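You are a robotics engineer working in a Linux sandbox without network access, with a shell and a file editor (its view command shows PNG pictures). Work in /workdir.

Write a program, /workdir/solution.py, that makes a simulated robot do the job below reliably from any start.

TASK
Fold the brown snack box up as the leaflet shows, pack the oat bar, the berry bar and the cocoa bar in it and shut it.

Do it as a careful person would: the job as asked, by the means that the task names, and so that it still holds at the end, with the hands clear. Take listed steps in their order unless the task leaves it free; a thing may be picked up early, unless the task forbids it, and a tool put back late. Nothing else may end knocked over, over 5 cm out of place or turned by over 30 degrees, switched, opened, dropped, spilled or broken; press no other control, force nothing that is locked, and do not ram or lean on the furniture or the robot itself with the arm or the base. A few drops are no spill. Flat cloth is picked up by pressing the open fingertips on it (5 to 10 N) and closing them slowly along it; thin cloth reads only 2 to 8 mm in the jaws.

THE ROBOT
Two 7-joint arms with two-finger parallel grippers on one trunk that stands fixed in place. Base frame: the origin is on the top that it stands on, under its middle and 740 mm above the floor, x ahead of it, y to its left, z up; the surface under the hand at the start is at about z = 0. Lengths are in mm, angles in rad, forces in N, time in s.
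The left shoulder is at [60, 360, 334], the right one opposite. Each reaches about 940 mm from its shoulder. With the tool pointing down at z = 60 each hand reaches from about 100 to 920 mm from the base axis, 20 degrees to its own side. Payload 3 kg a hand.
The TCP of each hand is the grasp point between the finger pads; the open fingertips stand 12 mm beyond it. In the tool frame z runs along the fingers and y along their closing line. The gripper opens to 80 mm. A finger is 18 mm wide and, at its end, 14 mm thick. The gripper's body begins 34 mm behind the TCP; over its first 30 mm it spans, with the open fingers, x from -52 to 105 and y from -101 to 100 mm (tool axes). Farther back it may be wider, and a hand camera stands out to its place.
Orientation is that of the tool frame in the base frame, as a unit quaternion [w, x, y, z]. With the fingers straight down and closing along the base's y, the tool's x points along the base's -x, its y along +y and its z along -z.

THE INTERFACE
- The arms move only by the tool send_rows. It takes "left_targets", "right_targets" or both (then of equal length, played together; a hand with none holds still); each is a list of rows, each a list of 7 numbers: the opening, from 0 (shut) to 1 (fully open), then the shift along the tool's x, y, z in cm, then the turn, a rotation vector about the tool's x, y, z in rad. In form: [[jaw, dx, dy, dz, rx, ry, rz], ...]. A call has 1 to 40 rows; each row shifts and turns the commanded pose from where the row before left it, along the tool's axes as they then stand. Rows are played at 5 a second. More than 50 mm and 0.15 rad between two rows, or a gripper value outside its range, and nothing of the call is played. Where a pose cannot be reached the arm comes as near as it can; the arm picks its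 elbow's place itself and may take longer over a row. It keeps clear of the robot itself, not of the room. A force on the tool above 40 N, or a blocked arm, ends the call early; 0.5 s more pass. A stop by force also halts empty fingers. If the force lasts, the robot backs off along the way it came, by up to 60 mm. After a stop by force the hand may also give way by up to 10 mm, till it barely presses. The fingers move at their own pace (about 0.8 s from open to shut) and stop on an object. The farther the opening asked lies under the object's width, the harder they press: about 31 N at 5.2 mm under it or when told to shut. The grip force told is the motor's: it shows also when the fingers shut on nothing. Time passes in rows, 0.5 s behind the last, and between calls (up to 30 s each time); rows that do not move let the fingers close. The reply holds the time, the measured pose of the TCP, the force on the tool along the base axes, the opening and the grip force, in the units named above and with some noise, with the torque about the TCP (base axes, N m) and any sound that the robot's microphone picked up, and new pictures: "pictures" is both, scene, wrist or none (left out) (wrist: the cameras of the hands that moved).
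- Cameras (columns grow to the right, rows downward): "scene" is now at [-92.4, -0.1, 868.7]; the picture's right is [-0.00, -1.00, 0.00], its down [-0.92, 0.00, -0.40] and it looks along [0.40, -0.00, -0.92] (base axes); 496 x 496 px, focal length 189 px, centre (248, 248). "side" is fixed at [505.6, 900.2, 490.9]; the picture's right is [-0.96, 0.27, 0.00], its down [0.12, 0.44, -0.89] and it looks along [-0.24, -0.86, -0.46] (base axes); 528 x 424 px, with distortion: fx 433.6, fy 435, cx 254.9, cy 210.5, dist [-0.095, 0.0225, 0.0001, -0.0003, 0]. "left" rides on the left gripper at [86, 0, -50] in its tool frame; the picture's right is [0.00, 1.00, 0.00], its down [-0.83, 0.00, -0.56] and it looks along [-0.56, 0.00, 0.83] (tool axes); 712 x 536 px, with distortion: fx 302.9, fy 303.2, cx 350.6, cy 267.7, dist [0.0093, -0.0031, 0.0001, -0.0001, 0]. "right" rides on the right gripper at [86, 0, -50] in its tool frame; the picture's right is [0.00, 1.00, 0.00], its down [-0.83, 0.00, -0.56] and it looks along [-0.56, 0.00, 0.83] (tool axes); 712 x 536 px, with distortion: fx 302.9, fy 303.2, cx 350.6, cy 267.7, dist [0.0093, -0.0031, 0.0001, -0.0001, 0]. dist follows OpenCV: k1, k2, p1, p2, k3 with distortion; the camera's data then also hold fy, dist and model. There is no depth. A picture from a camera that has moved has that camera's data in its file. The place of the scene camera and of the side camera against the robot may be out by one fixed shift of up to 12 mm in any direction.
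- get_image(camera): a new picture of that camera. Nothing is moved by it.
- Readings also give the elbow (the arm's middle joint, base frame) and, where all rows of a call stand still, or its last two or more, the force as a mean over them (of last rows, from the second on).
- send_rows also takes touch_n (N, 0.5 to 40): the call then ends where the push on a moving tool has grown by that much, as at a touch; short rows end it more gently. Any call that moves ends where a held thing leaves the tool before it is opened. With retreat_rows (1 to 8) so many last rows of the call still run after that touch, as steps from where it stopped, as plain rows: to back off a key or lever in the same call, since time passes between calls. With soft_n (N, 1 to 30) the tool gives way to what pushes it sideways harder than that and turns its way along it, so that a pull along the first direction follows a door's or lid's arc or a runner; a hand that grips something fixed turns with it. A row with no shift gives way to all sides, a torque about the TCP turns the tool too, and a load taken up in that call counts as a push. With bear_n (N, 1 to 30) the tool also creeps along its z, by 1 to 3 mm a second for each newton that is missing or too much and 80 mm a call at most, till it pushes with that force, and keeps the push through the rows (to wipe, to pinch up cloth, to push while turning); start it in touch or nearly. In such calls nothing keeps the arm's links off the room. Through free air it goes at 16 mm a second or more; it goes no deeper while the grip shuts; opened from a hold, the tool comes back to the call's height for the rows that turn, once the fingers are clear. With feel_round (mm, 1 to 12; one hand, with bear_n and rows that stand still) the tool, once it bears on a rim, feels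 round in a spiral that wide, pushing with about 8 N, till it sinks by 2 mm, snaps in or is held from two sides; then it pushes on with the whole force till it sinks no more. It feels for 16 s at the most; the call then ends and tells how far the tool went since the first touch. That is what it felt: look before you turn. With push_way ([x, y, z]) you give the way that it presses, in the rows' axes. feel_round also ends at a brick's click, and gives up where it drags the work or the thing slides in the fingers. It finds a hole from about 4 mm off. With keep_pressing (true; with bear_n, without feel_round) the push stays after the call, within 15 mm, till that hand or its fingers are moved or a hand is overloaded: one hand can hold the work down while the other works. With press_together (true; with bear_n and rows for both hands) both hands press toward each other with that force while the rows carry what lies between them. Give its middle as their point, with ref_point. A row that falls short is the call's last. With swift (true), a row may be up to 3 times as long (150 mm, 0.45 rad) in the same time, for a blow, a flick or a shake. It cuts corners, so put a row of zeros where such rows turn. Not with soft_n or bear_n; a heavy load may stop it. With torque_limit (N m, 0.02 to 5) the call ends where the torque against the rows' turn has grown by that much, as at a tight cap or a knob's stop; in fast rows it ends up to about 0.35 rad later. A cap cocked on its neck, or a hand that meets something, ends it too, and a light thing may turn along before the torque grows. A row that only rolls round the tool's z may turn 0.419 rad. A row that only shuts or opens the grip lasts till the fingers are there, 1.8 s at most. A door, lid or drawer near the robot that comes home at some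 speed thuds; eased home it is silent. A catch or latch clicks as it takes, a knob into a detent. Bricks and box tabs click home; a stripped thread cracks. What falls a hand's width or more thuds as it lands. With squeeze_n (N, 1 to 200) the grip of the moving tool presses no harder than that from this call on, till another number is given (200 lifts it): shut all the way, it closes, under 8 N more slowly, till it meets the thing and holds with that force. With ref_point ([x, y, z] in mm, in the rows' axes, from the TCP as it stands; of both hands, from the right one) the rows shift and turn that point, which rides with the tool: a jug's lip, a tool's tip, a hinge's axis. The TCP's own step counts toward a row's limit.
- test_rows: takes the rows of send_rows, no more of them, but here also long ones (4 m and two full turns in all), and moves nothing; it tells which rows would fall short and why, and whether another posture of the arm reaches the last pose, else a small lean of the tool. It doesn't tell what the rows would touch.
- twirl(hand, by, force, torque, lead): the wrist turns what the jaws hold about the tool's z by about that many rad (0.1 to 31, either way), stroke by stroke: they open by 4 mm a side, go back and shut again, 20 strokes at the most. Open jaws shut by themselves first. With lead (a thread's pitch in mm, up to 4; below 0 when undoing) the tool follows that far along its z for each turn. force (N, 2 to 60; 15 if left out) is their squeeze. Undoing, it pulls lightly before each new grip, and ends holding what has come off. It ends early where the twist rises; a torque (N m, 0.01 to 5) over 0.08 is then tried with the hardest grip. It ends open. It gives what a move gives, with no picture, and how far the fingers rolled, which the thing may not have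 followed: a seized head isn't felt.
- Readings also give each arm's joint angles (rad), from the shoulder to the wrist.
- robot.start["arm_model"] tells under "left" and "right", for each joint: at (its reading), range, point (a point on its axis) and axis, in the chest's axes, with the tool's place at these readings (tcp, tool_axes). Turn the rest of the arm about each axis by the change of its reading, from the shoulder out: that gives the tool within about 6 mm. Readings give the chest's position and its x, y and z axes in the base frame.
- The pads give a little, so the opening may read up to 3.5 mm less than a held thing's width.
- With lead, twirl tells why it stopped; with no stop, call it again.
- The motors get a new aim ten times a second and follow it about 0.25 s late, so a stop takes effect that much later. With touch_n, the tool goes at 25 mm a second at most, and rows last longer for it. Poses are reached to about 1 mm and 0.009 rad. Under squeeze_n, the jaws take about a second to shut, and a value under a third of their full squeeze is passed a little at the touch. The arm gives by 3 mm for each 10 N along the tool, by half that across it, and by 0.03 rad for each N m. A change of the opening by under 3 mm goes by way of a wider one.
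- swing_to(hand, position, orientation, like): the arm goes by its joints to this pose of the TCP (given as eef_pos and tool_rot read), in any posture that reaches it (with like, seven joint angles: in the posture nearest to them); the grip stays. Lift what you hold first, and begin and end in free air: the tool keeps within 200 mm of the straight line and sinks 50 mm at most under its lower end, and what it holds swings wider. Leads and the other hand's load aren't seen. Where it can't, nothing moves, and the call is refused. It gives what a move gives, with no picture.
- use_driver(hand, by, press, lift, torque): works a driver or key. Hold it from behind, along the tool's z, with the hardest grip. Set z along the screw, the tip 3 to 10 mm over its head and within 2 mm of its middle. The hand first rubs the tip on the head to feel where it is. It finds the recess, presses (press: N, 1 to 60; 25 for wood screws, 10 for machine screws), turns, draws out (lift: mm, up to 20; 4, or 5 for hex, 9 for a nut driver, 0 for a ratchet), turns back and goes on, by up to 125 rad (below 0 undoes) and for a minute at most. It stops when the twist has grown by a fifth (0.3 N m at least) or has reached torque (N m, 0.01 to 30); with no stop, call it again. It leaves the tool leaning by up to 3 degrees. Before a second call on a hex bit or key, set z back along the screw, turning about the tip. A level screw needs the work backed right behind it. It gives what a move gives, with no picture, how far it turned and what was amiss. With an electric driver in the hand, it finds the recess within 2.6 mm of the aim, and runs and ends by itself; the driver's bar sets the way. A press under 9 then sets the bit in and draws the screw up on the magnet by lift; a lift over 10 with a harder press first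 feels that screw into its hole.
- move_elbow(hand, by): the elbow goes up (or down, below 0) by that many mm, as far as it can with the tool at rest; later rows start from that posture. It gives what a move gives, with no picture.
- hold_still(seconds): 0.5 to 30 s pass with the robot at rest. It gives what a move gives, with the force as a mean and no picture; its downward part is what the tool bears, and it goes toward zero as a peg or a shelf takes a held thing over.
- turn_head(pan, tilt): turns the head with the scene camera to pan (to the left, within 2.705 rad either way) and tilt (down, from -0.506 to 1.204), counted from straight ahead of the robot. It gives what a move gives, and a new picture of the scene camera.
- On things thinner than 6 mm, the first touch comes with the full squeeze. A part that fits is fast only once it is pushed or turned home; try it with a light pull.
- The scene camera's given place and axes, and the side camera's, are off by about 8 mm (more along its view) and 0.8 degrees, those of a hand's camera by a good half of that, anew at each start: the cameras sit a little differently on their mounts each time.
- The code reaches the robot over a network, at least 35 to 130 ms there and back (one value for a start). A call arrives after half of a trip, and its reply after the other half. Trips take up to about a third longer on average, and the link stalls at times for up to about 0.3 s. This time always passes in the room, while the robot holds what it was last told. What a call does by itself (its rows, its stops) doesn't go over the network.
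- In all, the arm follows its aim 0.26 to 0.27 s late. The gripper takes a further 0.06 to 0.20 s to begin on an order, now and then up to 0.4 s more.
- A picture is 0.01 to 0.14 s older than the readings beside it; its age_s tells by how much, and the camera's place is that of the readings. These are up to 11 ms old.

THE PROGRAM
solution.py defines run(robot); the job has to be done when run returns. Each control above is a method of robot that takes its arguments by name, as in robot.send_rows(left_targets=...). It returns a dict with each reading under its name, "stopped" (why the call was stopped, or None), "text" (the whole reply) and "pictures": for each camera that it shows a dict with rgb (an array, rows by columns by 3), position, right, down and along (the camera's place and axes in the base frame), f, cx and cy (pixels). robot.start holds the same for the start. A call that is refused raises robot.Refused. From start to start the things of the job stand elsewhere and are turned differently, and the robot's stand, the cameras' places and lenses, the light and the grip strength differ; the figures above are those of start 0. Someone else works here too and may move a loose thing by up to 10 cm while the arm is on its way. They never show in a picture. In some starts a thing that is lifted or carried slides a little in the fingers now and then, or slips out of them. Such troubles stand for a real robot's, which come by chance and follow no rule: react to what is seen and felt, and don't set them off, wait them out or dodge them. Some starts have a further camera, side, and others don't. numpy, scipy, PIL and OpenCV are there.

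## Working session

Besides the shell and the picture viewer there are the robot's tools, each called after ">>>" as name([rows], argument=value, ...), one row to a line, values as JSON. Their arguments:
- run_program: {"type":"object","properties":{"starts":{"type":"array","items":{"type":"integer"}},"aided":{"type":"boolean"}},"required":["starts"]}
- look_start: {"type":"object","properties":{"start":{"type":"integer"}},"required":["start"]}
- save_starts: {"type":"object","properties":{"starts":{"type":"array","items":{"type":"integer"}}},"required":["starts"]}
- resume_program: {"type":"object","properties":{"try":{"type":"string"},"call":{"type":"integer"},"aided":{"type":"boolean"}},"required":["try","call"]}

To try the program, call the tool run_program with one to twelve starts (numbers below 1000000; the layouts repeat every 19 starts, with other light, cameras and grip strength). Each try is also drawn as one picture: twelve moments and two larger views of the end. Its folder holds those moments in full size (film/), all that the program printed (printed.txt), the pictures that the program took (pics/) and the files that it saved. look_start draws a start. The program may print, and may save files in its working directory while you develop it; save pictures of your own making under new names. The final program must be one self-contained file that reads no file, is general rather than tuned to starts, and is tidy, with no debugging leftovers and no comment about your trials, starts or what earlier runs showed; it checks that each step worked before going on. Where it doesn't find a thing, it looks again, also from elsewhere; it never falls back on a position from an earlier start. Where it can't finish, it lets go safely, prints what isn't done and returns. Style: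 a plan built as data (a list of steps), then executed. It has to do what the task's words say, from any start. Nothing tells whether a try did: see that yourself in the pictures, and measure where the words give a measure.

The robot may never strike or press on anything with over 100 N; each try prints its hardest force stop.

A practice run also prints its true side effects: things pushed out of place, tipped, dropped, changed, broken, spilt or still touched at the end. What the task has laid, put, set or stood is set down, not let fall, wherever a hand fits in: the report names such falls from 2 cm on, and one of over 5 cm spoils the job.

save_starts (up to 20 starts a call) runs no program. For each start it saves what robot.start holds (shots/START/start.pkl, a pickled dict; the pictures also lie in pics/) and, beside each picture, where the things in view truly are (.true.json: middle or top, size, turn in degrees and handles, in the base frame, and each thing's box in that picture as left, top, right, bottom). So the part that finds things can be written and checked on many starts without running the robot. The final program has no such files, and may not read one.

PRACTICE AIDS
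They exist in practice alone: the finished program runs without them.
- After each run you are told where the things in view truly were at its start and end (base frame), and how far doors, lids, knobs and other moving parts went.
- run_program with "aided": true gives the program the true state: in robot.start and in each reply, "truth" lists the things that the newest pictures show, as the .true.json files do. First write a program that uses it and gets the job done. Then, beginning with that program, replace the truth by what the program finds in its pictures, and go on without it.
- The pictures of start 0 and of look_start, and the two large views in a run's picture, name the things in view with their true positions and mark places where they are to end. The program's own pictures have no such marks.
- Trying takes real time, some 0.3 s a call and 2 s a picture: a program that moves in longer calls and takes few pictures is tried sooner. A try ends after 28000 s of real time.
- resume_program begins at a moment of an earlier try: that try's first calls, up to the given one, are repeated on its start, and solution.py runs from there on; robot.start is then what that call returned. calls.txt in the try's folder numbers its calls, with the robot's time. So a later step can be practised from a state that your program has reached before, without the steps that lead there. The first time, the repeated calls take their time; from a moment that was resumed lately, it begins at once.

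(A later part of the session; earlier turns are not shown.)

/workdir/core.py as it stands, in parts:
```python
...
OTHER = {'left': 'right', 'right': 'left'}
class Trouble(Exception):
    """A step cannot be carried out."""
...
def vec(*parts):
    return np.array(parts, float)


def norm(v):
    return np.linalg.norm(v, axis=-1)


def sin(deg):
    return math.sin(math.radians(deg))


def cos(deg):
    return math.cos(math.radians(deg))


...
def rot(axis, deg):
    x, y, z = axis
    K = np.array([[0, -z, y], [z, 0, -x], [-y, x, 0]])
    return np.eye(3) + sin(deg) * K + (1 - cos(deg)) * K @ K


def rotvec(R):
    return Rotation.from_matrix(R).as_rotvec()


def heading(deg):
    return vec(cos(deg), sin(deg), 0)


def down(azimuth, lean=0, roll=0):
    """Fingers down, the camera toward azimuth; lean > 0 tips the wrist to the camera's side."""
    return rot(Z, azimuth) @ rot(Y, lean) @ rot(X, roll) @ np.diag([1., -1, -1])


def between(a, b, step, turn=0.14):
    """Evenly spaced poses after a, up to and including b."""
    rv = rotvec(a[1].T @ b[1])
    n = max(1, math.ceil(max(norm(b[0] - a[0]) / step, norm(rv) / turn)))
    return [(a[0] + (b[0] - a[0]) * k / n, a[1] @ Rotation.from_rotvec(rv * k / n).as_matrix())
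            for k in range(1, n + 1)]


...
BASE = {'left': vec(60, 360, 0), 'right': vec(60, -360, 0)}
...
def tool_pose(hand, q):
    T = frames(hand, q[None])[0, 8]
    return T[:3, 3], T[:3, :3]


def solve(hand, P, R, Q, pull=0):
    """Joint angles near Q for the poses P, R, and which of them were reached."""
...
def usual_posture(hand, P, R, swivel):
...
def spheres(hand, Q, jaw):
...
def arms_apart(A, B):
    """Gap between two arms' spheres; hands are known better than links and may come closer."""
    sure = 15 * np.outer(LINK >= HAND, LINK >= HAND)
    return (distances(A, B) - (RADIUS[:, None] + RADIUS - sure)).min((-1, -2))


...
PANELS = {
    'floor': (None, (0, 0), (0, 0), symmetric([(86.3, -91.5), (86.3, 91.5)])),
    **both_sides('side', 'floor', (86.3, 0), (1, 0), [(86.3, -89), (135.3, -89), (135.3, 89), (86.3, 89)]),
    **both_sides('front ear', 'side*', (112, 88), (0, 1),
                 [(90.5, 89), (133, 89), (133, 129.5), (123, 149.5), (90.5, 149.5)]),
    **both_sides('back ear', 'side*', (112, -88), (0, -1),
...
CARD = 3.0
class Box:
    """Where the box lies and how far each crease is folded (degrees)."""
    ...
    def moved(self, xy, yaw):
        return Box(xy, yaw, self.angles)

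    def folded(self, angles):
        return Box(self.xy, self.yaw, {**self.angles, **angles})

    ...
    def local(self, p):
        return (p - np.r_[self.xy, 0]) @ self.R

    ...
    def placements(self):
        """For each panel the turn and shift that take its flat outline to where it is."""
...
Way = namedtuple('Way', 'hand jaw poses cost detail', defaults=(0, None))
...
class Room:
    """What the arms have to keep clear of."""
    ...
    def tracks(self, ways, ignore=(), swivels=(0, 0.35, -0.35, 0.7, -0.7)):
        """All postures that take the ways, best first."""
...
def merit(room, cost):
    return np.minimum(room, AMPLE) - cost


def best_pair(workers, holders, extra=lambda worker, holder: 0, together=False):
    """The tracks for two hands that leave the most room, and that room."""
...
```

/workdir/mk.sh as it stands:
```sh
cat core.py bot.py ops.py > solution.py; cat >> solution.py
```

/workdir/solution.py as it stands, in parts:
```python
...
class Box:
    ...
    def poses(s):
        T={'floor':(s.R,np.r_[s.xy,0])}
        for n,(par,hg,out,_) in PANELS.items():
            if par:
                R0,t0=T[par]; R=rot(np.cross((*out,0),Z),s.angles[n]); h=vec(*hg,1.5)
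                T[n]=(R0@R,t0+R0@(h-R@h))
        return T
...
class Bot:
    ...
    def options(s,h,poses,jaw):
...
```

```bash
cd /workdir; cat > arms.py <<'E'


# ---------------------------------------------------------------- moving

TIP = 12.2          # the fingertips stand this far beyond the TCP
LEAST_ROOM = 6


class Arms:
    """Moves the two arms and keeps track of what they were last told."""

    def __init__(self, robot, room):
        self.robot, self.room, self.reply = robot, room, robot.start
        self.jaw = {hand: round(min(1.0, self.width(hand) / 80), 1) for hand in OTHER}
        self.aim = {hand: self.pose(hand) for hand in OTHER}
        self.engaged = set()
        self.random = np.random.default_rng(0)

    def pose(self, hand):
        w, x, y, z = self.reply[hand + '_tool_rot']
        return vec(*self.reply[hand + '_eef_pos']), Rotation.from_quat([x, y, z, w]).as_matrix()

    def joints(self, hand):
        return vec(*self.reply[hand + '_joint angles'])

    def force(self, hand):
        return vec(*self.reply[hand + '_contact_force'])

    def width(self, hand):
        return self.reply[hand + '_width']

    def body(self, hand):
        return spheres(hand, self.joints(hand)[None], self.jaw[hand])[0]

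    def rows(self, hand, poses, step):
        """Rows from the last aim through the poses; a pose's third item is a new opening."""
        last, rows = self.aim[hand], []
        for pose in poses:
            part = between(last, pose, step)
            jaws = np.linspace(self.jaw[hand], pose[2] if len(pose) > 2 else self.jaw[hand], len(part) + 1)[1:]
            for jaw, (p, R) in zip(jaws, part):
                rows.append([float(x) for x in (jaw, *((p - last[0]) @ last[1] / 10), *rotvec(last[1].T @ R))])
                last = (p, R)
            self.jaw[hand] = float(jaws[-1])
        return rows

    def move(self, hand, *poses, step=40, still=0, push=None, may_stop=False, **options):
        """Takes the tool through the poses; tells whether it got to the end."""
        rows = self.rows(hand, poses, step)
        rows += [[self.jaw[hand], 0, 0, 0, 0, 0, 0]] * still
        if push is not None:
            options['push_way'] = [float(x) for x in push @ self.aim[hand][1]]
        stopped = None
        while rows and not stopped:
            self.reply = self.robot.send_rows(**{hand + '_targets': rows[:40]}, pictures='none', **options)
            stopped = self.reply['stopped'] or ('out of reach' in self.reply['text'] and 'out of reach')
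            rows = rows[40:]
        wanted = poses[-1][:2] if poses else self.aim[hand]
        (p, R), force = self.pose(hand), self.force(hand)
        loaded = norm(force) > 2
        if loaded:
            p = p - R @ (vec(0.15, 0.15, 0.3) * (force @ R))
        if stopped:
            self.aim[hand] = (p, R if norm(rotvec(R.T @ wanted[1])) > 0.02 else wanted[1])
        elif 'bear_n' in options or (not loaded and np.abs(p - wanted[0]).max() > 1.6):
            self.aim[hand] = (p, wanted[1])
        else:
            self.aim[hand] = wanted
        if stopped and not may_stop:
            raise Trouble(f'the {hand} hand was stopped: {stopped}')
        return not stopped

    def shift(self, hand, by, **options):
        p, R = self.aim[hand]
        return self.move(hand, (p + by, R), **options)

    def grip(self, hand, jaw, **options):
        if jaw != self.jaw[hand] or options:
            self.jaw[hand] = jaw
            self.move(hand, still=1, **options)

    def wait(self, seconds):
        self.reply = self.robot.hold_still(seconds=seconds)

    def rise(self, hand, height=85):
        self.engaged.discard(hand)
        if self.aim[hand][0][2] < height - 2:
            self.shift(hand, Z * (height - self.aim[hand][0][2]))

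    def route(self, hand, goal):
        """Postures that lead to the goal, with free straight joint moves between them."""
        start, other = self.joints(hand), self.body(OTHER[hand])

        def gaps(Q):
            S, found = self.room.gaps(hand, Q, self.jaw[hand])
            return np.array([found.pop('joints') + 20, arms_apart(S, other), *found.values()])

        need = np.minimum(gaps(np.array([start, goal])).min(1, keepdims=True) - 2, 28)

        def free(a, b):
            return (gaps(np.linspace(a, b, int(np.abs(b - a).max() / 0.04) + 2)) >= need).all()

        def raised(q):
            lifts = [vec(0, -a, 0, -b, 0, a + b, 0) * d for d in (0.15, 0.3, 0.5, 0.8) for a, b in ((1, 0), (0.7, 0.5))]
            return [[q]] + [[q, q + lift] for lift in lifts if free(q, q + lift)]

        if free(start, goal):
            return [goal]
        trees = raised(start), raised(goal)
        for a, b in sorted(((a, b) for a in trees[0] for b in trees[1]),
                           key=lambda ab: norm(ab[0][-1] - start) + norm(ab[1][-1] - goal)):
            if free(a[-1], b[-1]):
                return a[1:] + b[::-1]
        for k in range(3000):
            mine, yours = trees[k % 2], trees[1 - k % 2]
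            path = mine[self.random.integers(len(mine))]
            path = path + [path[-1] + self.random.normal(0, 0.25, 7)]
            if free(*path[-2:]):
                mine.append(path)
                mate = min(yours, key=lambda p: norm(p[-1] - path[-1]))
                if free(path[-1], mate[-1]):
                    a, b = (mate, path) if k % 2 else (path, mate)
                    return a[1:] + b[::-1]
        raise Trouble(f'no free way for the {hand} arm')

    def swing(self, hand, goal):
        if np.abs(self.joints(hand) - goal).max() < 0.02:
            return
        for q in self.route(hand, goal):
            p, R = tool_pose(hand, q)
            x, y, z, w = Rotation.from_matrix(R).as_quat().tolist()
            self.reply = self.robot.swing_to(hand=hand, position=p.tolist(), orientation=[w, x, y, z], like=q.tolist())
            self.aim[hand] = self.pose(hand)
            if self.reply['stopped']:
                raise Trouble(f'the {hand} arm was stopped: {self.reply["stopped"]}')

    def park(self, hand):
        self.rise(hand)
        p, R = vec(330, 1.08 * BASE[hand][1], 380)[None], down(180)[None]
        self.swing(hand, solve(hand, p, R, usual_posture(hand, p, R, 0), pull=8)[0][0])

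    def begin(self, track):
        """Brings a hand to the start of its track, with the other arm out of the way."""
        hand, other = track.way.hand, OTHER[track.way.hand]
        self.rise(hand)
        if other not in self.engaged and arms_apart(track.spheres, self.body(other)).min() < 50:
            self.park(other)
        self.grip(hand, track.way.jaw)
        self.swing(hand, track.Q[0])
        return hand

    def choose(self, ways, ignore=()):
        """The best track for one of the ways, clear of a hand that is at work."""
        best = (-999, None)
        for track in self.room.tracks([w for w in ways if w.hand not in self.engaged], ignore):
            other, room = OTHER[track.way.hand], track.room
            if other in self.engaged:
                room = min(room, arms_apart(track.spheres, self.body(other)).min())
            if room >= LEAST_ROOM and merit(room, track.cost) > best[0]:
                best = (merit(room, track.cost), track)
        if best[1] is None:
            raise Trouble('no room for a hand')
        return best[1]
E
cat > dbg.py <<'E'

np.set_printoptions(suppress=True,precision=1,linewidth=200)
NAMES={'left side':'side+','right side':'side-','left front ear':'front ear+','right front ear':'front ear-','left back ear':'back ear+','right back ear':'back ear-','front wall':'front','wall top':'top','inner wall':'inner','back wall':'back','lid':'lid','lid flap':'flap','left lid wing':'wing+','right lid wing':'wing-'}
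class Loud:
    def __init__(s,r): s.r=r; s.start=r.start; s.Refused=r.Refused
    def __getattr__(s,n):
        def f(**k):
            r=getattr(s.r,n)(**k)
            if n!='get_image':
              for l in r['text'].split('\n'):
                if not l.startswith(('left_','right_','left joints','right joints','clock','chest','head','stops so far','hardest')) and 'changed by as much' not in l: print('   >',l[:120])
            if n=='swing_to' and np.abs(np.array(r[k['hand']+'_joint angles'])-k['like']).max()>0.08: print('   swing off',(np.array(r[k['hand']+'_joint angles'])-k['like']).round(2).tolist())
            return r
        return f
class Truth:
    def __init__(s,arms):
        s.arms=arms; s.room=arms.room; s.things={}; s.tilt=0; s.note(arms.robot.start)
    def note(s,r):
        piv=[]; box=s.room.box=s.room.box.folded({})
        for t in r.get('truth') or []:
            n=t['name'].replace('brown snack box','').strip(); s.things[n]=t
            if n=='leaflet': s.room.easel=(np.array(t['centre'][:2]),t['yaw']+90)
            if n=='': box.xy=np.array(t['centre'][:2]); box.yaw=(t['yaw']+360)%360-180; s.tilt=t['tilt']; piv.append((vec(0,0,0),t['centre']))
            if n in NAMES: box.angles[NAMES[n]]=t['now']
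            if n.endswith(' bar') or (n=='battery pack' and t['centre'][0]<600): s.room.things[n]=(rot(Z,t['yaw']),vec(*t['centre']),vec(*t['size'])/2)
        if piv and s.tilt<1:
            T=Box(angles=box.angles).placements()
            for t in r['truth']:
                n=NAMES.get(t['name'].replace('brown snack box','').strip())
                if n in ('side+','side-','front','back','lid','flap','top','inner') and (n in ('side+','side-','front','back') or abs(t['pivot'][2])<3):
                    R,o=T[n]; piv.append((o+R@vec(*PANELS[n][1],1.5),t['pivot']))
            if len(piv)>3:
                a=np.array([p[0][:2] for p in piv]); b=np.array([p[1][:2] for p in piv]); za=(a-a.mean(0))@[1,1j]; zb=(b-b.mean(0))@[1,1j]
                yaw=np.degrees(np.angle((zb*za.conj()).sum()))
                if abs(yaw-box.yaw)<0.7: box.yaw=yaw; box.xy=b.mean(0)-rot(Z,yaw)[:2,:2]@a.mean(0)
    def look(s,*cams):
        seen=[]
        for cam in cams or ('scene',):
            r=s.arms.robot.get_image(camera=cam); s.note(r); seen+=[NAMES.get(t['name'].replace('brown snack box','').strip()) for t in r['truth']]
        box=s.room.box
        print('   BOX',box.xy,round(box.yaw,1),'tilt',s.tilt,{n+('' if n in seen else '?'):round(a) for n,a in box.angles.items() if abs(a)>1.5})
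def st(j,tag=''):
    a=j.arms; print(tag,*[f"| {h[0]} {j.box.local(a.pose(h)[0])} F {a.force(h)@j.box.R} w {a.width(h)}" for h in OTHER])
def why(room,t):
    g=room.gaps(t.way.hand,t.Q,t.way.jaw,False)[1]; return t.way.hand,t.way.detail,{k:round(v.min()) for k,v in g.items() if v.min()<25}
E
cat > ops.py <<'E'


# ---------------------------------------------------------------- the job

Edge = namedtuple('Edge', 'azimuth crease length')
EDGES = {'side+': Edge(0, 86.3, 49), 'side-': Edge(180, 86.3, 49), 'front': Edge(90, 91.5, 101), 'back': Edge(-90, 91.5, 261.5),
         'flap': Edge(-90, 312, 41), 'wing+': Edge(0, 82, 41), 'wing-': Edge(180, 82, 41)}


def holding(box, spots, azimuths, leans=(0, -15, -30)):
    """Ways to press the card down with the open fingertips."""
    return [Way(hand, 1.0, [box.pose(vec(u, v, z) - R[:, 2] * TIP, R) for z in (70, CARD)], abs(lean) / 10, (u, v, az, lean))
            for u, v in spots for az in azimuths for lean in leans for R in [down(az, lean)] for hand in OTHER]


class Lifter:
    """The flat side of the shut fingers, facing the free edge of a panel."""

    def __init__(self, box, edge, along, flipped):
        self.box, self.edge, self.along, self.flipped = box, edge, along, flipped
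        self.R = rot(Z, edge.azimuth) @ rot(Y, -1.5) @ rot(X, 4) @ down(180 * flipped)
        self.face = vec(8.7 if flipped else -8.7, 0, TIP)
        self.inward = -box.R @ heading(edge.azimuth)

    def pose(self, out, z):
        """The face's lower edge that far out from the crease and that high."""
        p = heading(self.edge.azimuth) * (self.edge.crease + out) + heading(self.edge.azimuth + 90) * self.along + Z * z
        return self.box.pose(p - self.R @ self.face, self.R)

    def place(self, p, R):
        p = self.box.local(p + R @ self.face)
        return p @ heading(self.edge.azimuth) - self.edge.crease, p[2]

    def arc(self, angle, radius):
        return self.pose(radius * cos(angle) + 1.5 * sin(angle), 1.5 + radius * sin(angle) - 1.5 * cos(angle))


class Job:
    def __init__(self, robot):
        self.room = Room()
        self.room.easel = (vec(512, -201), 0)
        self.arms = Arms(Loud(robot), self.room)
        self.eyes = Truth(self.arms)

    @property
    def box(self):
        return self.room.box

    def pair(self, workers, holders, extra=lambda worker, holder: 0):
        worker, holder, room = best_pair(self.room.tracks(workers, ('box',)), self.room.tracks(holders), extra)
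        if worker: print('  pair', round(room), why(self.room, worker), why(self.room, holder))
        if room < LEAST_ROOM:
            raise Trouble('no room for both hands')
        return worker, holder

    def hold(self, track, force=25):
        hand = self.arms.begin(track)
        p, R = track.way.poses[-1]
        self.arms.move(hand, (p + 4 * Z, R))
        self.arms.move(hand, still=10, bear_n=force, push=-Z, keep_pressing=True)
        self.arms.engaged.add(hand)

    def lifting(self, name, alongs, end):
        edge = EDGES[name]
        lifters = [Lifter(self.box, edge, along, flipped) for along in alongs for flipped in (0, 1)]
        return [Way(hand, 0.0, [L.pose(edge.length + 6, 70), L.pose(edge.length + 6, 1), L.pose(*end)],
                    abs(L.along - np.mean(alongs)) / 20 + 3 * L.flipped, (L.along, L.flipped)) for L in lifters for hand in OTHER]

    def catch(self, hand, lifter, push, passes=3, rise=(8, 16)):
        arms, length, first = self.arms, lifter.edge.length, None
        for k in range(7):
            arms.move(hand, lifter.pose(length + 6, 12), lifter.pose(length + 4, 5))
            arms.move(hand, still=7, bear_n=3)
            arms.move(hand, still=8, bear_n=push, push=lifter.inward)
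            met, z = lifter.place(*arms.pose(hand)); first = first or met
            print(' edge', round(met, 1), round(z, 1), arms.force(hand) @ self.box.R, end='')
            p, R = arms.aim[hand]
            arms.move(hand, *[(p + lifter.inward * (length - math.sqrt(length ** 2 - z * z)) + Z * z, R) for z in rise],
                      bear_n=push, push=lifter.inward)
            out, z = lifter.place(*arms.pose(hand))
            print(' up', vec(out, z), arms.force(hand) @ self.box.R)
            if k >= passes - 1 and -arms.force(hand) @ lifter.inward > push / 4 and out > met - 14:
                return first
            arms.move(hand, lifter.pose(length + 8, z)); self.eyes.look(hand)
        raise Trouble('the edge slips off the finger')

    def side_wall(self, name, top=136):
        s, arms, edge = (1 if name[-1] == '+' else -1), self.arms, EDGES[name]
        spots = [(-s * d, v) for d in (30, 60) for v in (-60, -30, 0, 30, 60)]
        worker, holder = self.pair(self.lifting(name, (-65, -35, 0, 35, 65), (-30, 30)),
                                   holding(self.box, spots, (0, 25, -25, 180, 155, 205)),
                                   lambda w, h: max(0, abs(w.detail[0] * s - h.detail[1]) - 25) / 3)
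        self.hold(holder)
        hand = arms.begin(worker); self.eyes.look(hand)
        lifter = Lifter(self.box, edge, *worker.way.detail)
        self.fold_over(hand, lifter, top)
        arms.rise(OTHER[hand])

    def fold_over(self, hand, lifter, top, push=17):
        arms, L = self.arms, lifter.edge.length
        met = self.catch(hand, lifter, push)
        lifter.edge = lifter.edge._replace(crease=lifter.edge.crease + met + 2 - L)
        path = [lifter.pose(L * cos(a), L * sin(a) - 8) for a in (40, 50, 60, 72)]
        path += [lifter.arc(a, L - 8) for a in [*range(90, top, 12), top]]
        arms.move(hand, *path, step=8); st(self, 'over'); self.eyes.look(hand); arms.wait(10)
        arms.move(hand, *path[:1:-1], step=10)
        arms.move(hand, lifter.pose(L * cos(50) + 5, L - 8), lifter.pose(L * cos(50) + 5, L + 30)); self.eyes.look(hand)

    def drag(self, goal):
        arms = self.arms
        for _ in range(6):
            by = np.r_[goal - self.box.xy, 0] * 1.08
            if norm(by) < 8:
                return
            ways = [Way(hand, 0.0, [(p + 65 * Z, R), (p, R), (p + by, R)], norm(vec(u, v)) / 15, (u, v, az))
                    for u in (-60, 0, 60) for v in (-60, 0, 60) for az in range(0, 360, 45) for hand in OTHER
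                    for p, R in [self.box.pose((u, v, 17), down(az, -10, 8))]]
            track = arms.choose(ways); print('  drag', why(self.room, track))
            hand = arms.begin(track)
            p, R = track.way.poses[1]
            arms.move(hand, (p + 5 * Z, R))
            arms.move(hand, still=10, bear_n=9, push=-Z)
            arms.shift(hand, by, step=4, bear_n=9, push=-Z, may_stop=True)
            arms.rise(hand); self.eyes.look(hand, 'scene')

    def carry(self, goal, walls, z=34):
        arms, box = self.arms, self.box
        count = int(max(abs(goal.yaw - box.yaw) / 4, norm(goal.xy - box.xy) / 12)) + 1
        stops = [Box(box.xy + (goal.xy - box.xy) * k / count, box.yaw + (goal.yaw - box.yaw) * k / count) for k in range(count + 1)]
        sparse = [stops[round(k)] for k in np.linspace(0, count, 5)]
        grips = [(s * 89, v, az) for s in walls for v in (-50, 0, 50) for az in (90, -90)]
        ways = [Way(hand, 0.5, [box.pose((u, v, 85), down(az))] + [b.pose((u, v, z), down(az)) for b in sparse], abs(v) / 20, (u, v, az))
                for u, v, az in grips for hand in OTHER]
        track = arms.choose(ways, ('box',)); print('  carry', why(self.room, track))
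        hand = arms.begin(track); u, v, az = track.way.detail
        arms.move(hand, track.way.poses[1])
        arms.grip(hand, 0.0)
        arms.move(hand, *[b.pose((u, v, z), down(az)) for b in stops[1:]])
        arms.grip(hand, 0.5); self.room.box = box.moved(goal.xy, goal.yaw)
        arms.rise(hand); self.eyes.look(hand, 'scene')

    def ear(self, name, top=140, radius=40):
        arms = self.arms
        su, sv = (1 if name[-1] == '+' else -1), (1 if name.startswith('front') else -1)

        def peg(angle, az, z=24):
            normal = -su * cos(angle) * X - sv * sin(angle) * Y
            reach = np.abs(normal @ down(az)) @ vec(9.5, 17, 0) + 1.5
            p = vec(su * (88 - radius * sin(angle)), sv * (88 + radius * cos(angle)), z) - normal * reach
            return self.box.pose(p, down(az))

        ways = [Way(hand, 0.0, [peg(-20, az, 85), peg(-20, az), peg(50, az), peg(top, az)], 0, az) for az in range(0, 360, 30) for hand in OTHER]
        spots = [(u, v) for u in (-40, 0, 40) for v in (-225, -170, -115, -50, 0, 50, 115, 165) if norm(vec(u - su * 88, v - sv * 88)) > 130]
        worker, holder = self.pair(ways, holding(self.box, spots, range(0, 360, 45), (0, -20)),
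                                   lambda w, h: max(0, norm(vec(h.detail[0] - su * 88, h.detail[1] - sv * 88)) - 180) / 10)
        self.hold(holder)
        hand = arms.begin(worker); az = worker.way.detail; self.eyes.look(hand)
        path = [peg(a, az) for a in np.linspace(-20, top, 17)]
        arms.move(hand, *path, step=15); st(self, 'over'); self.eyes.look(hand); arms.wait(10)
        arms.move(hand, *path[:6:-1]); arms.rise(hand); arms.rise(OTHER[hand]); self.eyes.look(hand, 'scene')
E
echo 'cat core.py arms.py dbg.py ops.py > solution.py; cat >> solution.py' > mk.sh
sh mk.sh <<'E'
def run(robot):
    j=Job(robot); j.eyes.look()
    j.drag(vec(215,0))
    j.side_wall('side+')
    j.carry(Box((216,-40),-90),(1,))
    j.side_wall('side-')
    j.carry(Box((280,0),0),(1,-1))
E
```

```text
(no output)
```

>>> resume_program(try="runs/041_start8", call=11, aided=true)

```text
start 8: the program ran to its end; ended at 175 s after 91 calls; force stops 0; side effects: none; picture: runs/049_start8/film.png
truly, at the start (base frame, mm): brown snack box middle [180.0, -29.0, 2.0], turned -177.0 degrees; oat bar middle [523.0, 417.0, 10.0], turned -24.0 degrees; brown snack box inside top [180.0, -30.0, 3.0], turned -177.0 degrees; berry bar middle [302.0, 453.0, 10.0], turned 119.0 degrees; cocoa bar middle [376.0, -563.0, 10.0], turned -75.0 degrees; battery pack middle [500.0, 270.0, 13.0], turned -168.0 degrees; leaflet middle [415.0, -79.0, 133.0], turned -89.0 degrees; charging chart middle [761.0, -50.0, 133.0], turned 90.0 degrees; brown snack box left back ear middle [297.0, -137.0, 2.0], turned to 0.0 degrees (shut 90.0, open 0.0); brown snack box left lid wing middle [294.0, -251.0, 2.0], turned to 0.0 degrees (shut 90.0, open 0.0); brown snack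 box left side middle [290.0, -22.0, 2.0], turned to 0.0 degrees (shut 90.0, open 0.0); brown snack box left front ear middle [283.0, 95.0, 2.0], turned to -0.0 degrees (shut 90.0, open 0.0)
truly, at the end (base frame, mm): brown snack box middle [278.0, 2.0, 2.0], turned -180.0 degrees; oat bar middle [523.0, 417.0, 10.0], turned -24.0 degrees; brown snack box inside top [278.0, 0.0, 3.0], turned -180.0 degrees; berry bar middle [302.0, 453.0, 10.0], turned 119.0 degrees; cocoa bar middle [376.0, -563.0, 10.0], turned -75.0 degrees; brown snack box right side middle [187.0, 1.0, 25.0], turned to 79.4 degrees (shut 90.0, open 0.0); brown snack box right front ear middle [187.0, 119.0, 25.0], turned to -0.1 degrees (shut 90.0, open 0.0); brown snack box front wall middle [278.0, 117.0, 2.0], turned to 0.1 degrees (shut 90.0, open 0.0); brown snack box wall top middle [278.0, 144.0, 2.0], turned to 0.2 degrees (shut 90.0, open 0.0); brown snack box inner wall middle [278.0, 170.0, 2.0], turned to 0.0 degrees (shut 90.0, open 0.0); brown snack box right back ear middle [188.0, -113.0, 25.0], turned to -0.1 degrees (shut 90.0, open 0.0); brown snack box left side middle [369.0, 2.0, 25.0], turned to 80.6 degrees (shut 90.0, open 0.0); brown snack box left front ear middle [369.0, 119.0, 25.0], turned to -0.9 degrees (shut 90.0, open 0.0); brown snack box back wall middle [278.0, -114.0, 2.0], turned to -0.0 degrees (shut 90.0, open 0.0); brown snack box left back ear middle [369.0, -113.0, 25.0], turned to -0.9 degrees (shut 90.0, open 0.0); brown snack box right lid wing middle [179.0, -227.0, 2.0], turned to 0.1 degrees (shut 90.0, open 0.0)
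truly, parts that move: brown snack box left back ear turns from 90 (shut) to 0 (open) degrees: 0 at the start, -4.6 to 0.1 on the way, -0.9 at the end; brown snack box left lid wing turns from 90 (shut) to 0 (open) degrees: 0 at the start, 0 to 0 on the way, 0 at the end; brown snack box left side turns from 90 (shut) to 0 (open) degrees: 0 at the start, 0 to 136.7 on the way, 80.6 at the end; brown snack box left front ear turns from 90 (shut) to 0 (open) degrees: -0 at the start, -4.6 to -0 on the way, -0.9 at the end; brown snack box right side turns from 90 (shut) to 0 (open) degrees: 0 at the start, 0 to 134.1 on the way, 79.4 at the end; brown snack box back wall turns from 90 (shut) to 0 (open) degrees: -0 at the start, -0 to 0.1 on the way, -0 at the end; brown snack box front wall turns from 90 (shut) to 0 (open) degrees: -0 at the start, -0 to 0.1 on the way, 0.1 at the end; brown snack box wall top turns from 90 (shut) to 0 (open) degrees: -0 at the start, -0 to 0.2 on the way, 0.2 at the end
   BOX [180. -29.] 3.0 tilt 0 {}
  drag ('left', (0, 0, 0), {})
   BOX [214.8  -2.4] 1.5 tilt 0 {}
  pair 15 ('right', (0, 1), {}) ('left', (-60, 30, 0, -15), {'mast': 15})
   BOX [214.7  -2.4] 1.5 tilt 0 {}
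 edge 44.9 1.1 [15.7 -2.9  1.4] up [41.7 16.5] [13.6 -1.7 -0.7]
   BOX [211.9  -2.9] 1.2 tilt 0 {'side+': 3}
 edge 44.0 1.0 [16.6 -1.7  1.8] up [40.7 16.3] [15.3 -1.8 -0.1]
   BOX [211.6  -3.4] 1.0 tilt 0 {'side+': 5}
 edge 43.8 1.8 [15.8 -1.2  0.5] up [39.6 17.5] [13.3 -1.5  0.7]
over | l [-62.2  31.1  16.7] F [-6.8  1.9 24.6] w 79.8 | r [66.7  2.4 43.3] F [7.  1.  1.9] w 0.0
   BOX [211.4  -3.4] 1.0 tilt 0 {'side+': 136, 'front ear+': -2, 'back ear+': -2}
   BOX [211.6  -3.6] 1.0 tilt 0 {'side+': 81}
  carry ('left', (89, 0, 90), {})
   BOX [216.4 -41.3] -90.2 tilt 0 {'side+': 81}
  pair 25 ('left', (-65, 0), {}) ('right', (60, 60, 0, 0), {'joints': 25})
   BOX [216.6 -41.1] -90.0 tilt 0 {'side+': 81}
 edge 47.0 1.0 [-18.4   3.2   8.1] up [44.6 13.7] [-14.1   1.5  -0.6]
   BOX [216.4 -41.9] -90.0 tilt 0 {'side+': 81}
 edge 46.6 1.1 [-16.4   3.1   7.1] up [44.2 14. ] [-15.    1.7  -1. ]
   BOX [216.4 -42.5] -89.8 tilt 0 {'side+': 81}
 edge 46.4 1.0 [-17.1   2.9  10.6] up [44.2 14. ] [-16.    1.9  -1.2]
over | l [-62.   66.6  48.8] F [ 3.2 -3.3  9.3] w 0.0 | r [58.3 61.1 15.3] F [ 7.5 -1.1 25.5] w 79.1
   BOX [217.  -42.2] -90.0 tilt 0 {'side+': 81, 'side-': 134}
   BOX [217.4 -41.4] -90.3 tilt 0 {'side+': 81, 'side-': 64}
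  carry ('right', (-89, 50, -90), {})
   BOX [278.2   1.6] 0.1 tilt 0 {'side+': 81, 'side-': 79}
```

```bash
cd /workdir; python3 - <<'E'
s=open('arms.py').read()
s=s.replace("(not loaded and np.abs(p - wanted[0]).max() > 1.6)","(norm(force) < 12 and np.abs(p - wanted[0]).max() > 1.6)")
open('arms.py','w').write(s)
s=open('ops.py').read()
s=s.replace("""        arms.move(hand, *path, step=8); st(self, 'over'); self.eyes.look(hand); arms.wait(10)
""","""        arms.move(hand, *path[:5], step=8)
        arms.move(hand, *path[5:], step=8); st(self, 'over'); self.eyes.look(hand); arms.wait(10)
""")
open('ops.py','w').write(s)
E
sh mk.sh <<'E'
def run(robot):
    j=Job(robot); j.eyes.look('scene','left','right')
    for n in ('front ear+','front ear-','back ear+','back ear-'): j.ear(n)
E
tail -3 runs/049_start8/calls.txt
```

```text
100 174.7 s send_rows
101 174.7 s get_image
102 174.8 s get_image
```

>>> resume_program(try="runs/049_start8", call=91, aided=true)

```text
start 8: the program crashed; ended at 194 s after 18 calls; force stops 1, the hardest at 40 N; side effects: none; picture: runs/050_start8/film.png
truly, at the start (base frame, mm): brown snack box middle [180.0, -29.0, 2.0], turned -177.0 degrees; oat bar middle [523.0, 417.0, 10.0], turned -24.0 degrees; brown snack box inside top [180.0, -30.0, 3.0], turned -177.0 degrees; berry bar middle [302.0, 453.0, 10.0], turned 119.0 degrees; cocoa bar middle [376.0, -563.0, 10.0], turned -75.0 degrees; battery pack middle [500.0, 270.0, 13.0], turned -168.0 degrees; leaflet middle [415.0, -79.0, 133.0], turned -89.0 degrees; charging chart middle [761.0, -50.0, 133.0], turned 90.0 degrees; brown snack box left back ear middle [297.0, -137.0, 2.0], turned to 0.0 degrees (shut 90.0, open 0.0); brown snack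 box left lid wing middle [294.0, -251.0, 2.0], turned to 0.0 degrees (shut 90.0, open 0.0); brown snack box left side middle [290.0, -22.0, 2.0], turned to 0.0 degrees (shut 90.0, open 0.0); brown snack box left front ear middle [283.0, 95.0, 2.0], turned to -0.0 degrees (shut 90.0, open 0.0)
truly, at the end (base frame, mm): brown snack box middle [195.0, -5.0, 2.0], turned -179.0 degrees; oat bar middle [523.0, 417.0, 10.0], turned -24.0 degrees; brown snack box inside top [195.0, -6.0, 3.0], turned -179.0 degrees; berry bar middle [302.0, 453.0, 10.0], turned 119.0 degrees; cocoa bar middle [376.0, -563.0, 10.0], turned -75.0 degrees; brown snack box left front ear middle [303.0, 115.0, 3.0], turned to 0.0 degrees (shut 90.0, open 0.0); brown snack box front wall middle [193.0, 111.0, 2.0], turned to 0.0 degrees (shut 90.0, open 0.0); brown snack box wall top middle [193.0, 138.0, 2.0], turned to -0.0 degrees (shut 90.0, open 0.0); brown snack box back wall middle [197.0, -120.0, 2.0], turned to 0.2 degrees (shut 90.0, open 0.0); brown snack box inner wall middle [192.0, 164.0, 2.0], turned to -0.0 degrees (shut 90.0, open 0.0); brown snack box left side middle [305.0, -3.0, 3.0], turned to 4.0 degrees (shut 90.0, open 0.0); brown snack box left back ear middle [307.0, -117.0, 3.0], turned to -0.0 degrees (shut 90.0, open 0.0); brown snack box right side middle [85.0, -6.0, 2.0], turned to 0.5 degrees (shut 90.0, open 0.0); brown snack box right back ear middle [87.0, -121.0, 2.0], turned to 0.1 degrees (shut 90.0, open 0.0); brown snack box lid middle [199.0, -230.0, 2.0], turned to -0.2 degrees (shut 90.0, open 0.0); brown snack box right front ear middle [83.0, 111.0, 2.0], turned to 0.0 degrees (shut 90.0, open 0.0)
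truly, parts that move: brown snack box left back ear turns from 90 (shut) to 0 (open) degrees: 0 at the start, 0 to 0.1 on the way, -0 at the end; brown snack box left lid wing turns from 90 (shut) to 0 (open) degrees: 0 at the start, 0 to 0.1 on the way, 0.1 at the end; brown snack box left side turns from 90 (shut) to 0 (open) degrees: 0 at the start, 0 to 22.2 on the way, 4 at the end; brown snack box left front ear turns from 90 (shut) to 0 (open) degrees: -0 at the start, -0 to -0 on the way, 0 at the end; brown snack box right side turns from 90 (shut) to 0 (open) degrees: 0 at the start, 0 to 0.6 on the way, 0.5 at the end; brown snack box back wall turns from 90 (shut) to 0 (open) degrees: -0 at the start, -0 to 0.2 on the way, 0.2 at the end; brown snack box front wall turns from 90 (shut) to 0 (open) degrees: -0 at the start, -0 to 0.1 on the way, 0 at the end; brown snack box wall top turns from 90 (shut) to 0 (open) degrees: -0 at the start, -0 to -0 on the way, -0 at the end
   BOX [194.6  -5.5] 1.0 tilt 0 {}
  pair 29 ('left', 60, {}) ('right', (40, -50, 270, 0), {})
   swing off [-0.16, -0.0, 0.15, 0.0, -0.03, -0.0, 0.02]
   BOX [194.7  -5. ] 0.8 tilt 0 {'side+': 3}
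over | l [47.4 71.6 23.9] F [-0.  -0.1  0.1] w 0.2 | r [ 40.2 -50.6  15.2] F [-3.9 -5.5 24.4] w 79.1
   BOX [195.3  -4.5] 0.9 tilt 0 {'side+': 3}
   BOX [195.4  -4.5] 1.0 tilt 0 {'side+': 4}
Traceback (most recent call last):
  File "solution.py", line 720, in run
    for n in ('front ear+','front ear-','back ear+','back ear-'): j.ear(n)
                                                                  ~~~~~^^^
  File "solution.py", line 711, in ear
    worker, holder = self.pair(ways, holding(self.box, spots, range(0, 360, 45), (0, -20)),
                     ~~~~~~~~~^^^^^^^^^^^^^^^^^^^^^^^^^^^^^^^^^^^^^^^^^^^^^^^^^^^^^^^^^^^^^
  File "solution.py", line 609, in pair
    raise Trouble('no room for both hands')
<run_path>.Trouble: no room for both hands
```

```bash
cd /workdir; sed -n 1,32p runs/049_start8/calls.txt | paste - <(sed -n 1,32p runs/050_start8/calls.txt); ls runs/050_start8
```

```text
1 0.1 s get_image	1 0.1 s get_image
2 1.3 s send_rows	2 1.3 s send_rows
3 4.3 s swing_to	3 4.3 s swing_to
4 4.4 s get_image	4 4.4 s get_image
5 6.0 s send_rows	5 6.0 s send_rows
6 7.2 s send_rows	6 7.2 s send_rows
7 11.9 s send_rows	7 11.9 s send_rows
8 13.1 s send_rows	8 13.1 s send_rows
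9 14.7 s send_rows	9 14.7 s send_rows
10 14.7 s get_image	10 14.7 s get_image
11 15.9 s send_rows	11 15.9 s send_rows
12 16.0 s get_image	12 16.0 s get_image
13 18.4 s send_rows	13 18.4 s send_rows
14 21.4 s swing_to	14 21.4 s swing_to
15 22.4 s send_rows	15 22.4 s send_rows
16 25.0 s send_rows	16 25.0 s send_rows
17 28.2 s send_rows	17 28.2 s send_rows
18 29.2 s send_rows	18 29.1 s send_rows
19 29.2 s get_image	19 29.2 s get_image
20 29.3 s get_image	20 29.2 s get_image
21 34.0 s send_rows	21 34.0 s send_rows
22 35.6 s swing_to	22 35.5 s swing_to
23 36.5 s send_rows	23 36.5 s send_rows
24 39.1 s send_rows	24 39.0 s send_rows
25 41.1 s swing_to	25 41.0 s swing_to
26 44.9 s swing_to	26 44.8 s swing_to
27 46.1 s swing_to	27 46.2 s swing_to
28 46.2 s get_image	28 46.2 s get_image
29 47.4 s send_rows	29 47.4 s send_rows
30 49.4 s send_rows	30 49.4 s send_rows
31 51.5 s send_rows	31 51.6 s send_rows
32 52.5 s send_rows	32 52.6 s send_rows
calls.txt
film
film.png
pics
printed.txt
solution.py
```

```bash
cd /workdir; paste runs/049_start8/calls.txt runs/050_start8/calls.txt | awk '{d=$2-$6; if ((d-p)>0.15||(p-d)>0.15) print; p=d}' | head -20; sed -n 29,48p runs/049_start8/calls.txt | tr '\n' ';'
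```

```text
27 46.1 s swing_to	27 46.2 s swing_to
51 86.1 s send_rows	51 85.4 s send_rows
53 91.0 s send_rows	53 89.4 s send_rows
56 95.1 s send_rows	56 93.7 s send_rows
57 100.5 s send_rows	57 98.8 s send_rows
63 109.3 s send_rows	63 107.4 s send_rows
86 143.1 s send_rows	86 140.7 s send_rows
92 158.1 s send_rows	92 154.9 s get_image
93 160.7 s swing_to	93 155.0 s get_image
94 161.9 s send_rows	94 155.1 s get_image
95 165.2 s swing_to	95 163.6 s send_rows
96 166.1 s send_rows	96 166.0 s swing_to
97 167.3 s send_rows	97 167.0 s swing_to
98 172.5 s send_rows	98 168.0 s send_rows
99 173.7 s send_rows	99 170.6 s send_rows
100 174.7 s send_rows	100 173.3 s swing_to
102 174.8 s get_image	102 178.2 s send_rows
	103 178.3 s get_image
	104 188.8 s hold_still
	105 191.4 s send_rows
29 47.4 s send_rows;30 49.4 s send_rows;31 51.5 s send_rows;32 52.5 s send_rows;33 53.3 s send_rows;34 53.4 s get_image;35 54.4 s send_rows;36 56.4 s send_rows;37 58.5 s send_rows;38 59.5 s send_rows;39 60.3 s send_rows;40 60.3 s get_image;41 61.3 s send_rows;42 63.3 s send_rows;43 65.5 s send_rows;44 66.5 s send_rows;45 70.3 s send_rows;46 70.3 s get_image;47 80.9 s hold_still;48 83.3 s send_rows;
```

View /workdir/runs/049_start8/film.png

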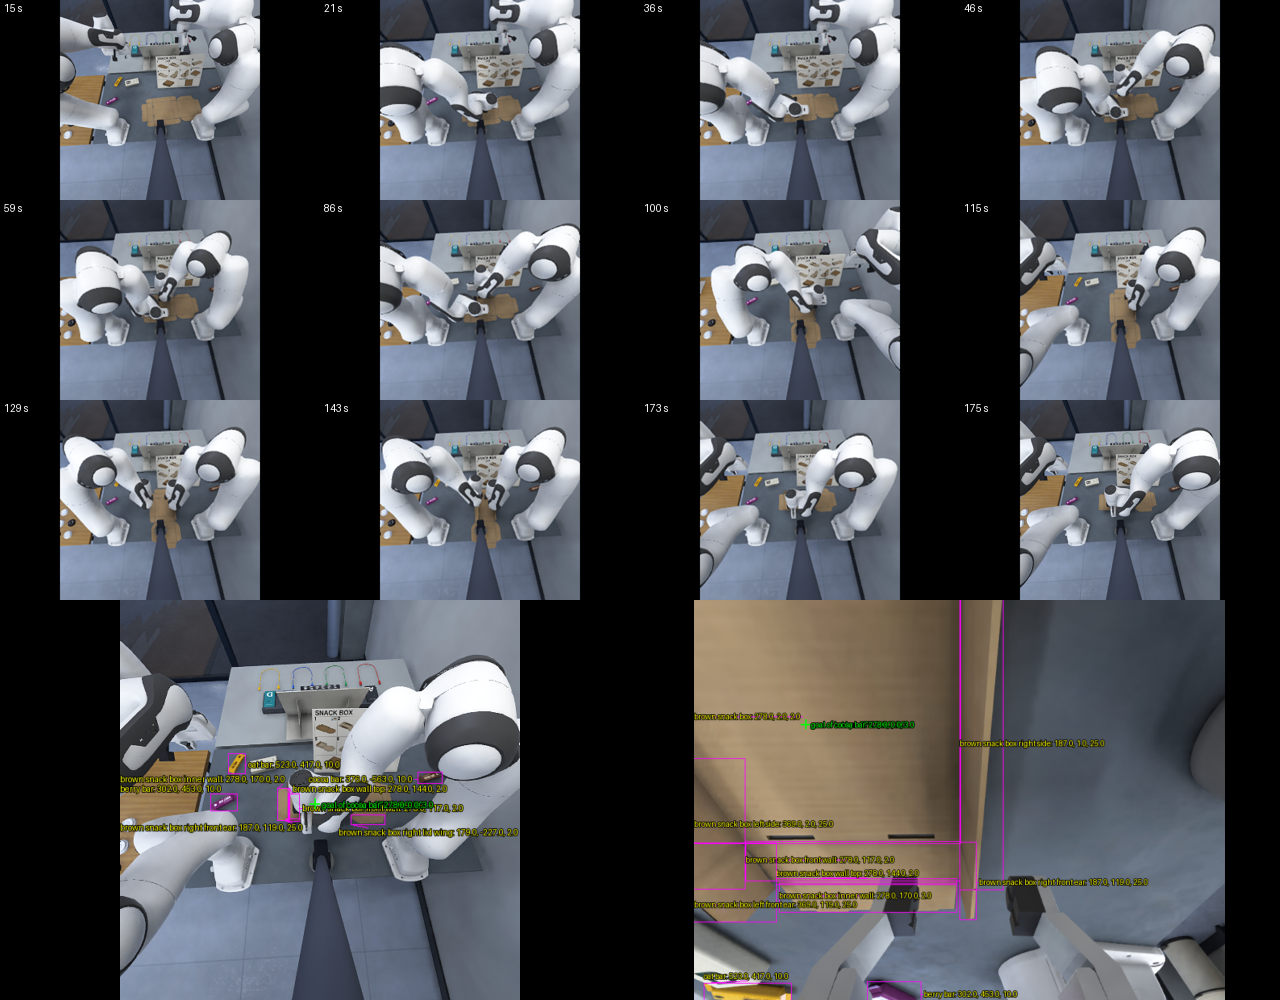

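```bash
cd /workdir; python3 - <<'E'
s=open('ops.py').read()
a=s.index('    def catch'); b=s.index('    def side_wall')
s=s[:a]+'''    def catch(self, hand, lifter, push):
        """Rubs the panel's edge up off the table; the first pass only loosens the crease."""
        arms, length, flat = self.arms, lifter.edge.length, None
        for attempt in range(6):
            arms.move(hand, lifter.pose(length + 6, 12), lifter.pose(length + 4, 5))
            arms.move(hand, still=7, bear_n=3)
            arms.move(hand, still=8, bear_n=push, push=lifter.inward)
            met, z = lifter.place(*arms.pose(hand)); flat = flat or met
            print(' edge', round(met, 1), round(z, 1), arms.force(hand) @ self.box.R, end='')
            above, rise = (6, np.linspace(0, 0.55 * length, 8)) if attempt else (0, np.linspace(0, 0.5 * length, 5))
            outs = np.sqrt(length ** 2 - (rise + above) ** 2)
            p, R = arms.aim[hand]
            arms.move(hand, *[(p + lifter.inward * (outs[0] - out) + Z * z, R) for out, z in zip(outs[1:], rise[1:])],
                      bear_n=push, push=lifter.inward)
            out, z = lifter.place(*arms.pose(hand))
            print(' up', vec(out, z), arms.force(hand) @ self.box.R)
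            if attempt and -arms.force(hand) @ lifter.inward > push / 5:
                return flat
            arms.move(hand, lifter.pose(length + 8, z + 4)); self.eyes.look(hand)
        raise Trouble('the edge slips off the finger')

'''+s[b:]
s=s.replace("""        path = [lifter.pose(L * cos(a), L * sin(a) - 8) for a in (40, 50, 60, 72)]
""","""        path = [lifter.pose(L * cos(a), L * sin(a) - 10) for a in (58, 65, 75)]
""").replace("path[:5]","path[:4]").replace("path[5:]","path[4:]").replace("*path[:1:-1], step=10","*path[::-1], step=10")
open('ops.py','w').write(s)
E
sh mk.sh <<'E'
def run(robot):
    j=Job(robot); j.eyes.look()
    j.drag(vec(215,0))
    j.side_wall('side+')
    j.carry(Box((216,-40),-90),(1,))
    j.side_wall('side-')
    j.carry(Box((280,0),0),(1,-1))
    for n in ('front ear+','front ear-','back ear+','back ear-'): j.ear(n)
E
```

```text
(no output)
```

>>> resume_program(try="runs/041_start8", call=11, aided=true)

```text
start 8: the program crashed; ended at 107 s after 50 calls; force stops 1, the hardest at 40 N; side effects: none; picture: runs/051_start8/film.png
truly, at the start (base frame, mm): brown snack box middle [180.0, -29.0, 2.0], turned -177.0 degrees; oat bar middle [523.0, 417.0, 10.0], turned -24.0 degrees; brown snack box inside top [180.0, -30.0, 3.0], turned -177.0 degrees; berry bar middle [302.0, 453.0, 10.0], turned 119.0 degrees; cocoa bar middle [376.0, -563.0, 10.0], turned -75.0 degrees; battery pack middle [500.0, 270.0, 13.0], turned -168.0 degrees; leaflet middle [415.0, -79.0, 133.0], turned -89.0 degrees; charging chart middle [761.0, -50.0, 133.0], turned 90.0 degrees; brown snack box left back ear middle [297.0, -137.0, 2.0], turned to 0.0 degrees (shut 90.0, open 0.0); brown snack box left lid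 wing middle [294.0, -251.0, 2.0], turned to 0.0 degrees (shut 90.0, open 0.0); brown snack box left side middle [290.0, -22.0, 2.0], turned to 0.0 degrees (shut 90.0, open 0.0); brown snack box left front ear middle [283.0, 95.0, 2.0], turned to -0.0 degrees (shut 90.0, open 0.0)
truly, at the end (base frame, mm): brown snack box middle [217.0, -43.0, 2.0], turned 90.0 degrees; oat bar middle [523.0, 417.0, 10.0], turned -24.0 degrees; brown snack box inside top [215.0, -43.0, 3.0], turned 90.0 degrees; berry bar middle [302.0, 453.0, 10.0], turned 119.0 degrees; cocoa bar middle [376.0, -563.0, 10.0], turned -75.0 degrees; brown snack box left front ear middle [334.0, -134.0, 25.0], turned to -0.0 degrees (shut 90.0, open 0.0); brown snack box left side middle [216.0, -134.0, 25.0], turned to 79.2 degrees (shut 90.0, open 0.0); brown snack box front wall middle [332.0, -43.0, 2.0], turned to 0.0 degrees (shut 90.0, open 0.0); brown snack box wall top middle [359.0, -43.0, 2.0], turned to 0.2 degrees (shut 90.0, open 0.0); brown snack box inner wall middle [385.0, -43.0, 2.0], turned to -0.0 degrees (shut 90.0, open 0.0); brown snack box left back ear middle [102.0, -133.0, 25.0], turned to -0.0 degrees (shut 90.0, open 0.0); brown snack box right front ear middle [335.0, 67.0, 2.0], turned to 0.0 degrees (shut 90.0, open 0.0); brown snack box right side middle [217.0, 67.0, 2.0], turned to 0.2 degrees (shut 90.0, open 0.0); brown snack box back wall middle [101.0, -42.0, 2.0], turned to 0.0 degrees (shut 90.0, open 0.0); brown snack box right back ear middle [103.0, 68.0, 2.0], turned to 0.2 degrees (shut 90.0, open 0.0); leaflet middle [516.0, -209.0, 133.0], turned -90.0 degrees
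truly, parts that move: brown snack box left back ear turns from 90 (shut) to 0 (open) degrees: 0 at the start, 0 to 0.2 on the way, -0 at the end; brown snack box left lid wing turns from 90 (shut) to 0 (open) degrees: 0 at the start, 0 to 0 on the way, 0 at the end; brown snack box left side turns from 90 (shut) to 0 (open) degrees: 0 at the start, 0 to 133.8 on the way, 79.2 at the end; brown snack box left front ear turns from 90 (shut) to 0 (open) degrees: -0 at the start, -0 to -0 on the way, -0 at the end; brown snack box right side turns from 90 (shut) to 0 (open) degrees: 0 at the start, 0 to 0.2 on the way, 0.2 at the end; brown snack box back wall turns from 90 (shut) to 0 (open) degrees: -0 at the start, -0 to 0.1 on the way, 0 at the end; brown snack box front wall turns from 90 (shut) to 0 (open) degrees: -0 at the start, -0 to 0.1 on the way, 0 at the end; brown snack box wall top turns from 90 (shut) to 0 (open) degrees: -0 at the start, -0 to 0.2 on the way, 0.2 at the end
   BOX [180. -29.] 3.0 tilt 0 {}
  drag ('left', (0, 0, 0), {})
   BOX [215.1  -3. ] 1.4 tilt 0 {}
  pair 15 ('right', (0, 1), {}) ('left', (-60, 30, 0, -15), {'mast': 15})
   BOX [215.  -3.] 1.3 tilt 0 {}
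 edge 44.5 1.2 [14.8 -2.9  0.7] up [36.8 25.9] [ 9.8 -2.1  1.9]
   BOX [211.6  -3.6] 1.0 tilt 0 {'side+': 9}
 edge 43.3 1.2 [16.9 -1.6  1.9] up [30.4 28.1] [ 9.9 -0.9  2.6]
over | l [-61.9  31.   16.8] F [-7.3  1.6 25.2] w 79.8 | r [67.9  1.1 45. ] F [ 4.1 -0.1  0.2] w 0.0
   BOX [211.4  -3.6] 1.0 tilt 0 {'side+': 133}
   BOX [211.6  -3.9] 1.0 tilt 0 {'side+': 79}
  carry ('left', (89, 0, 90), {})
   BOX [216.7 -42.4] -90.2 tilt 0 {'side+': 79}
  pair 24 ('left', (-65, 0), {}) ('right', (60, 60, 0, 0), {'joints': 24})
   > stopped in row 3 (right hand): the force on the tool passed its limit at 40 N (the readings are from after the stop); th
Traceback (most recent call last):
  File "solution.py", line 726, in run
    j.side_wall('side-')
    ~~~~~~~~~~~^^^^^^^^^
  File "solution.py", line 652, in side_wall
    self.hold(holder)
    ~~~~~~~~~^^^^^^^^
  File "solution.py", line 616, in hold
    self.arms.move(hand, still=10, bear_n=force, push=-Z, keep_pressing=True)
    ~~~~~~~~~~~~~~^^^^^^^^^^^^^^^^^^^^^^^^^^^^^^^^^^^^^^^^^^^^^^^^^^^^^^^^^^^
  File "solution.py", line 418, in move
    raise Trouble(f'the {hand} hand was stopped: {stopped}')
<run_path>.Trouble: the right hand was stopped: stopped in row 3 (right hand): the force on the tool passed its limit at 40 N (the readings are from after the stop); the commanded pose is now the measured one
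```

```bash
cd /workdir; python3 - <<'E'
s=open('ops.py').read()
s=s.replace("""        self.arms.move(hand, still=10, bear_n=force, push=-Z, keep_pressing=True)
""","""        self.arms.move(hand, still=6, bear_n=7, push=-Z)
        self.arms.shift(hand, -3 * Z)
        self.arms.move(hand, still=4, bear_n=force, push=-Z, keep_pressing=True)
""")
open('ops.py','w').write(s)
s=open('dbg.py').read()
s=s.replace("            r=getattr(s.r,n)(**k)\n","            t=time.time(); r=getattr(s.r,n)(**k); T=SPENT.setdefault(n,[0,0]); T[0]+=1; T[1]=round(T[1]+time.time()-t,1)\n")
s="\nimport time,atexit\nSPENT={}; T0=time.time()\natexit.register(lambda: print('real',round(time.time()-T0),SPENT))\n"+s
open('dbg.py','w').write(s)
E
sh mk.sh <<'E'
def run(robot):
    j=Job(robot); j.eyes.look()
    j.drag(vec(215,0))
    j.side_wall('side+')
    j.carry(Box((208,-40),-90),(1,))
    j.side_wall('side-')
    j.carry(Box((280,0),0),(1,-1))
    for n in ('front ear+','front ear-','back ear+','back ear-'): j.ear(n)
E
```

```text
(no output)
```

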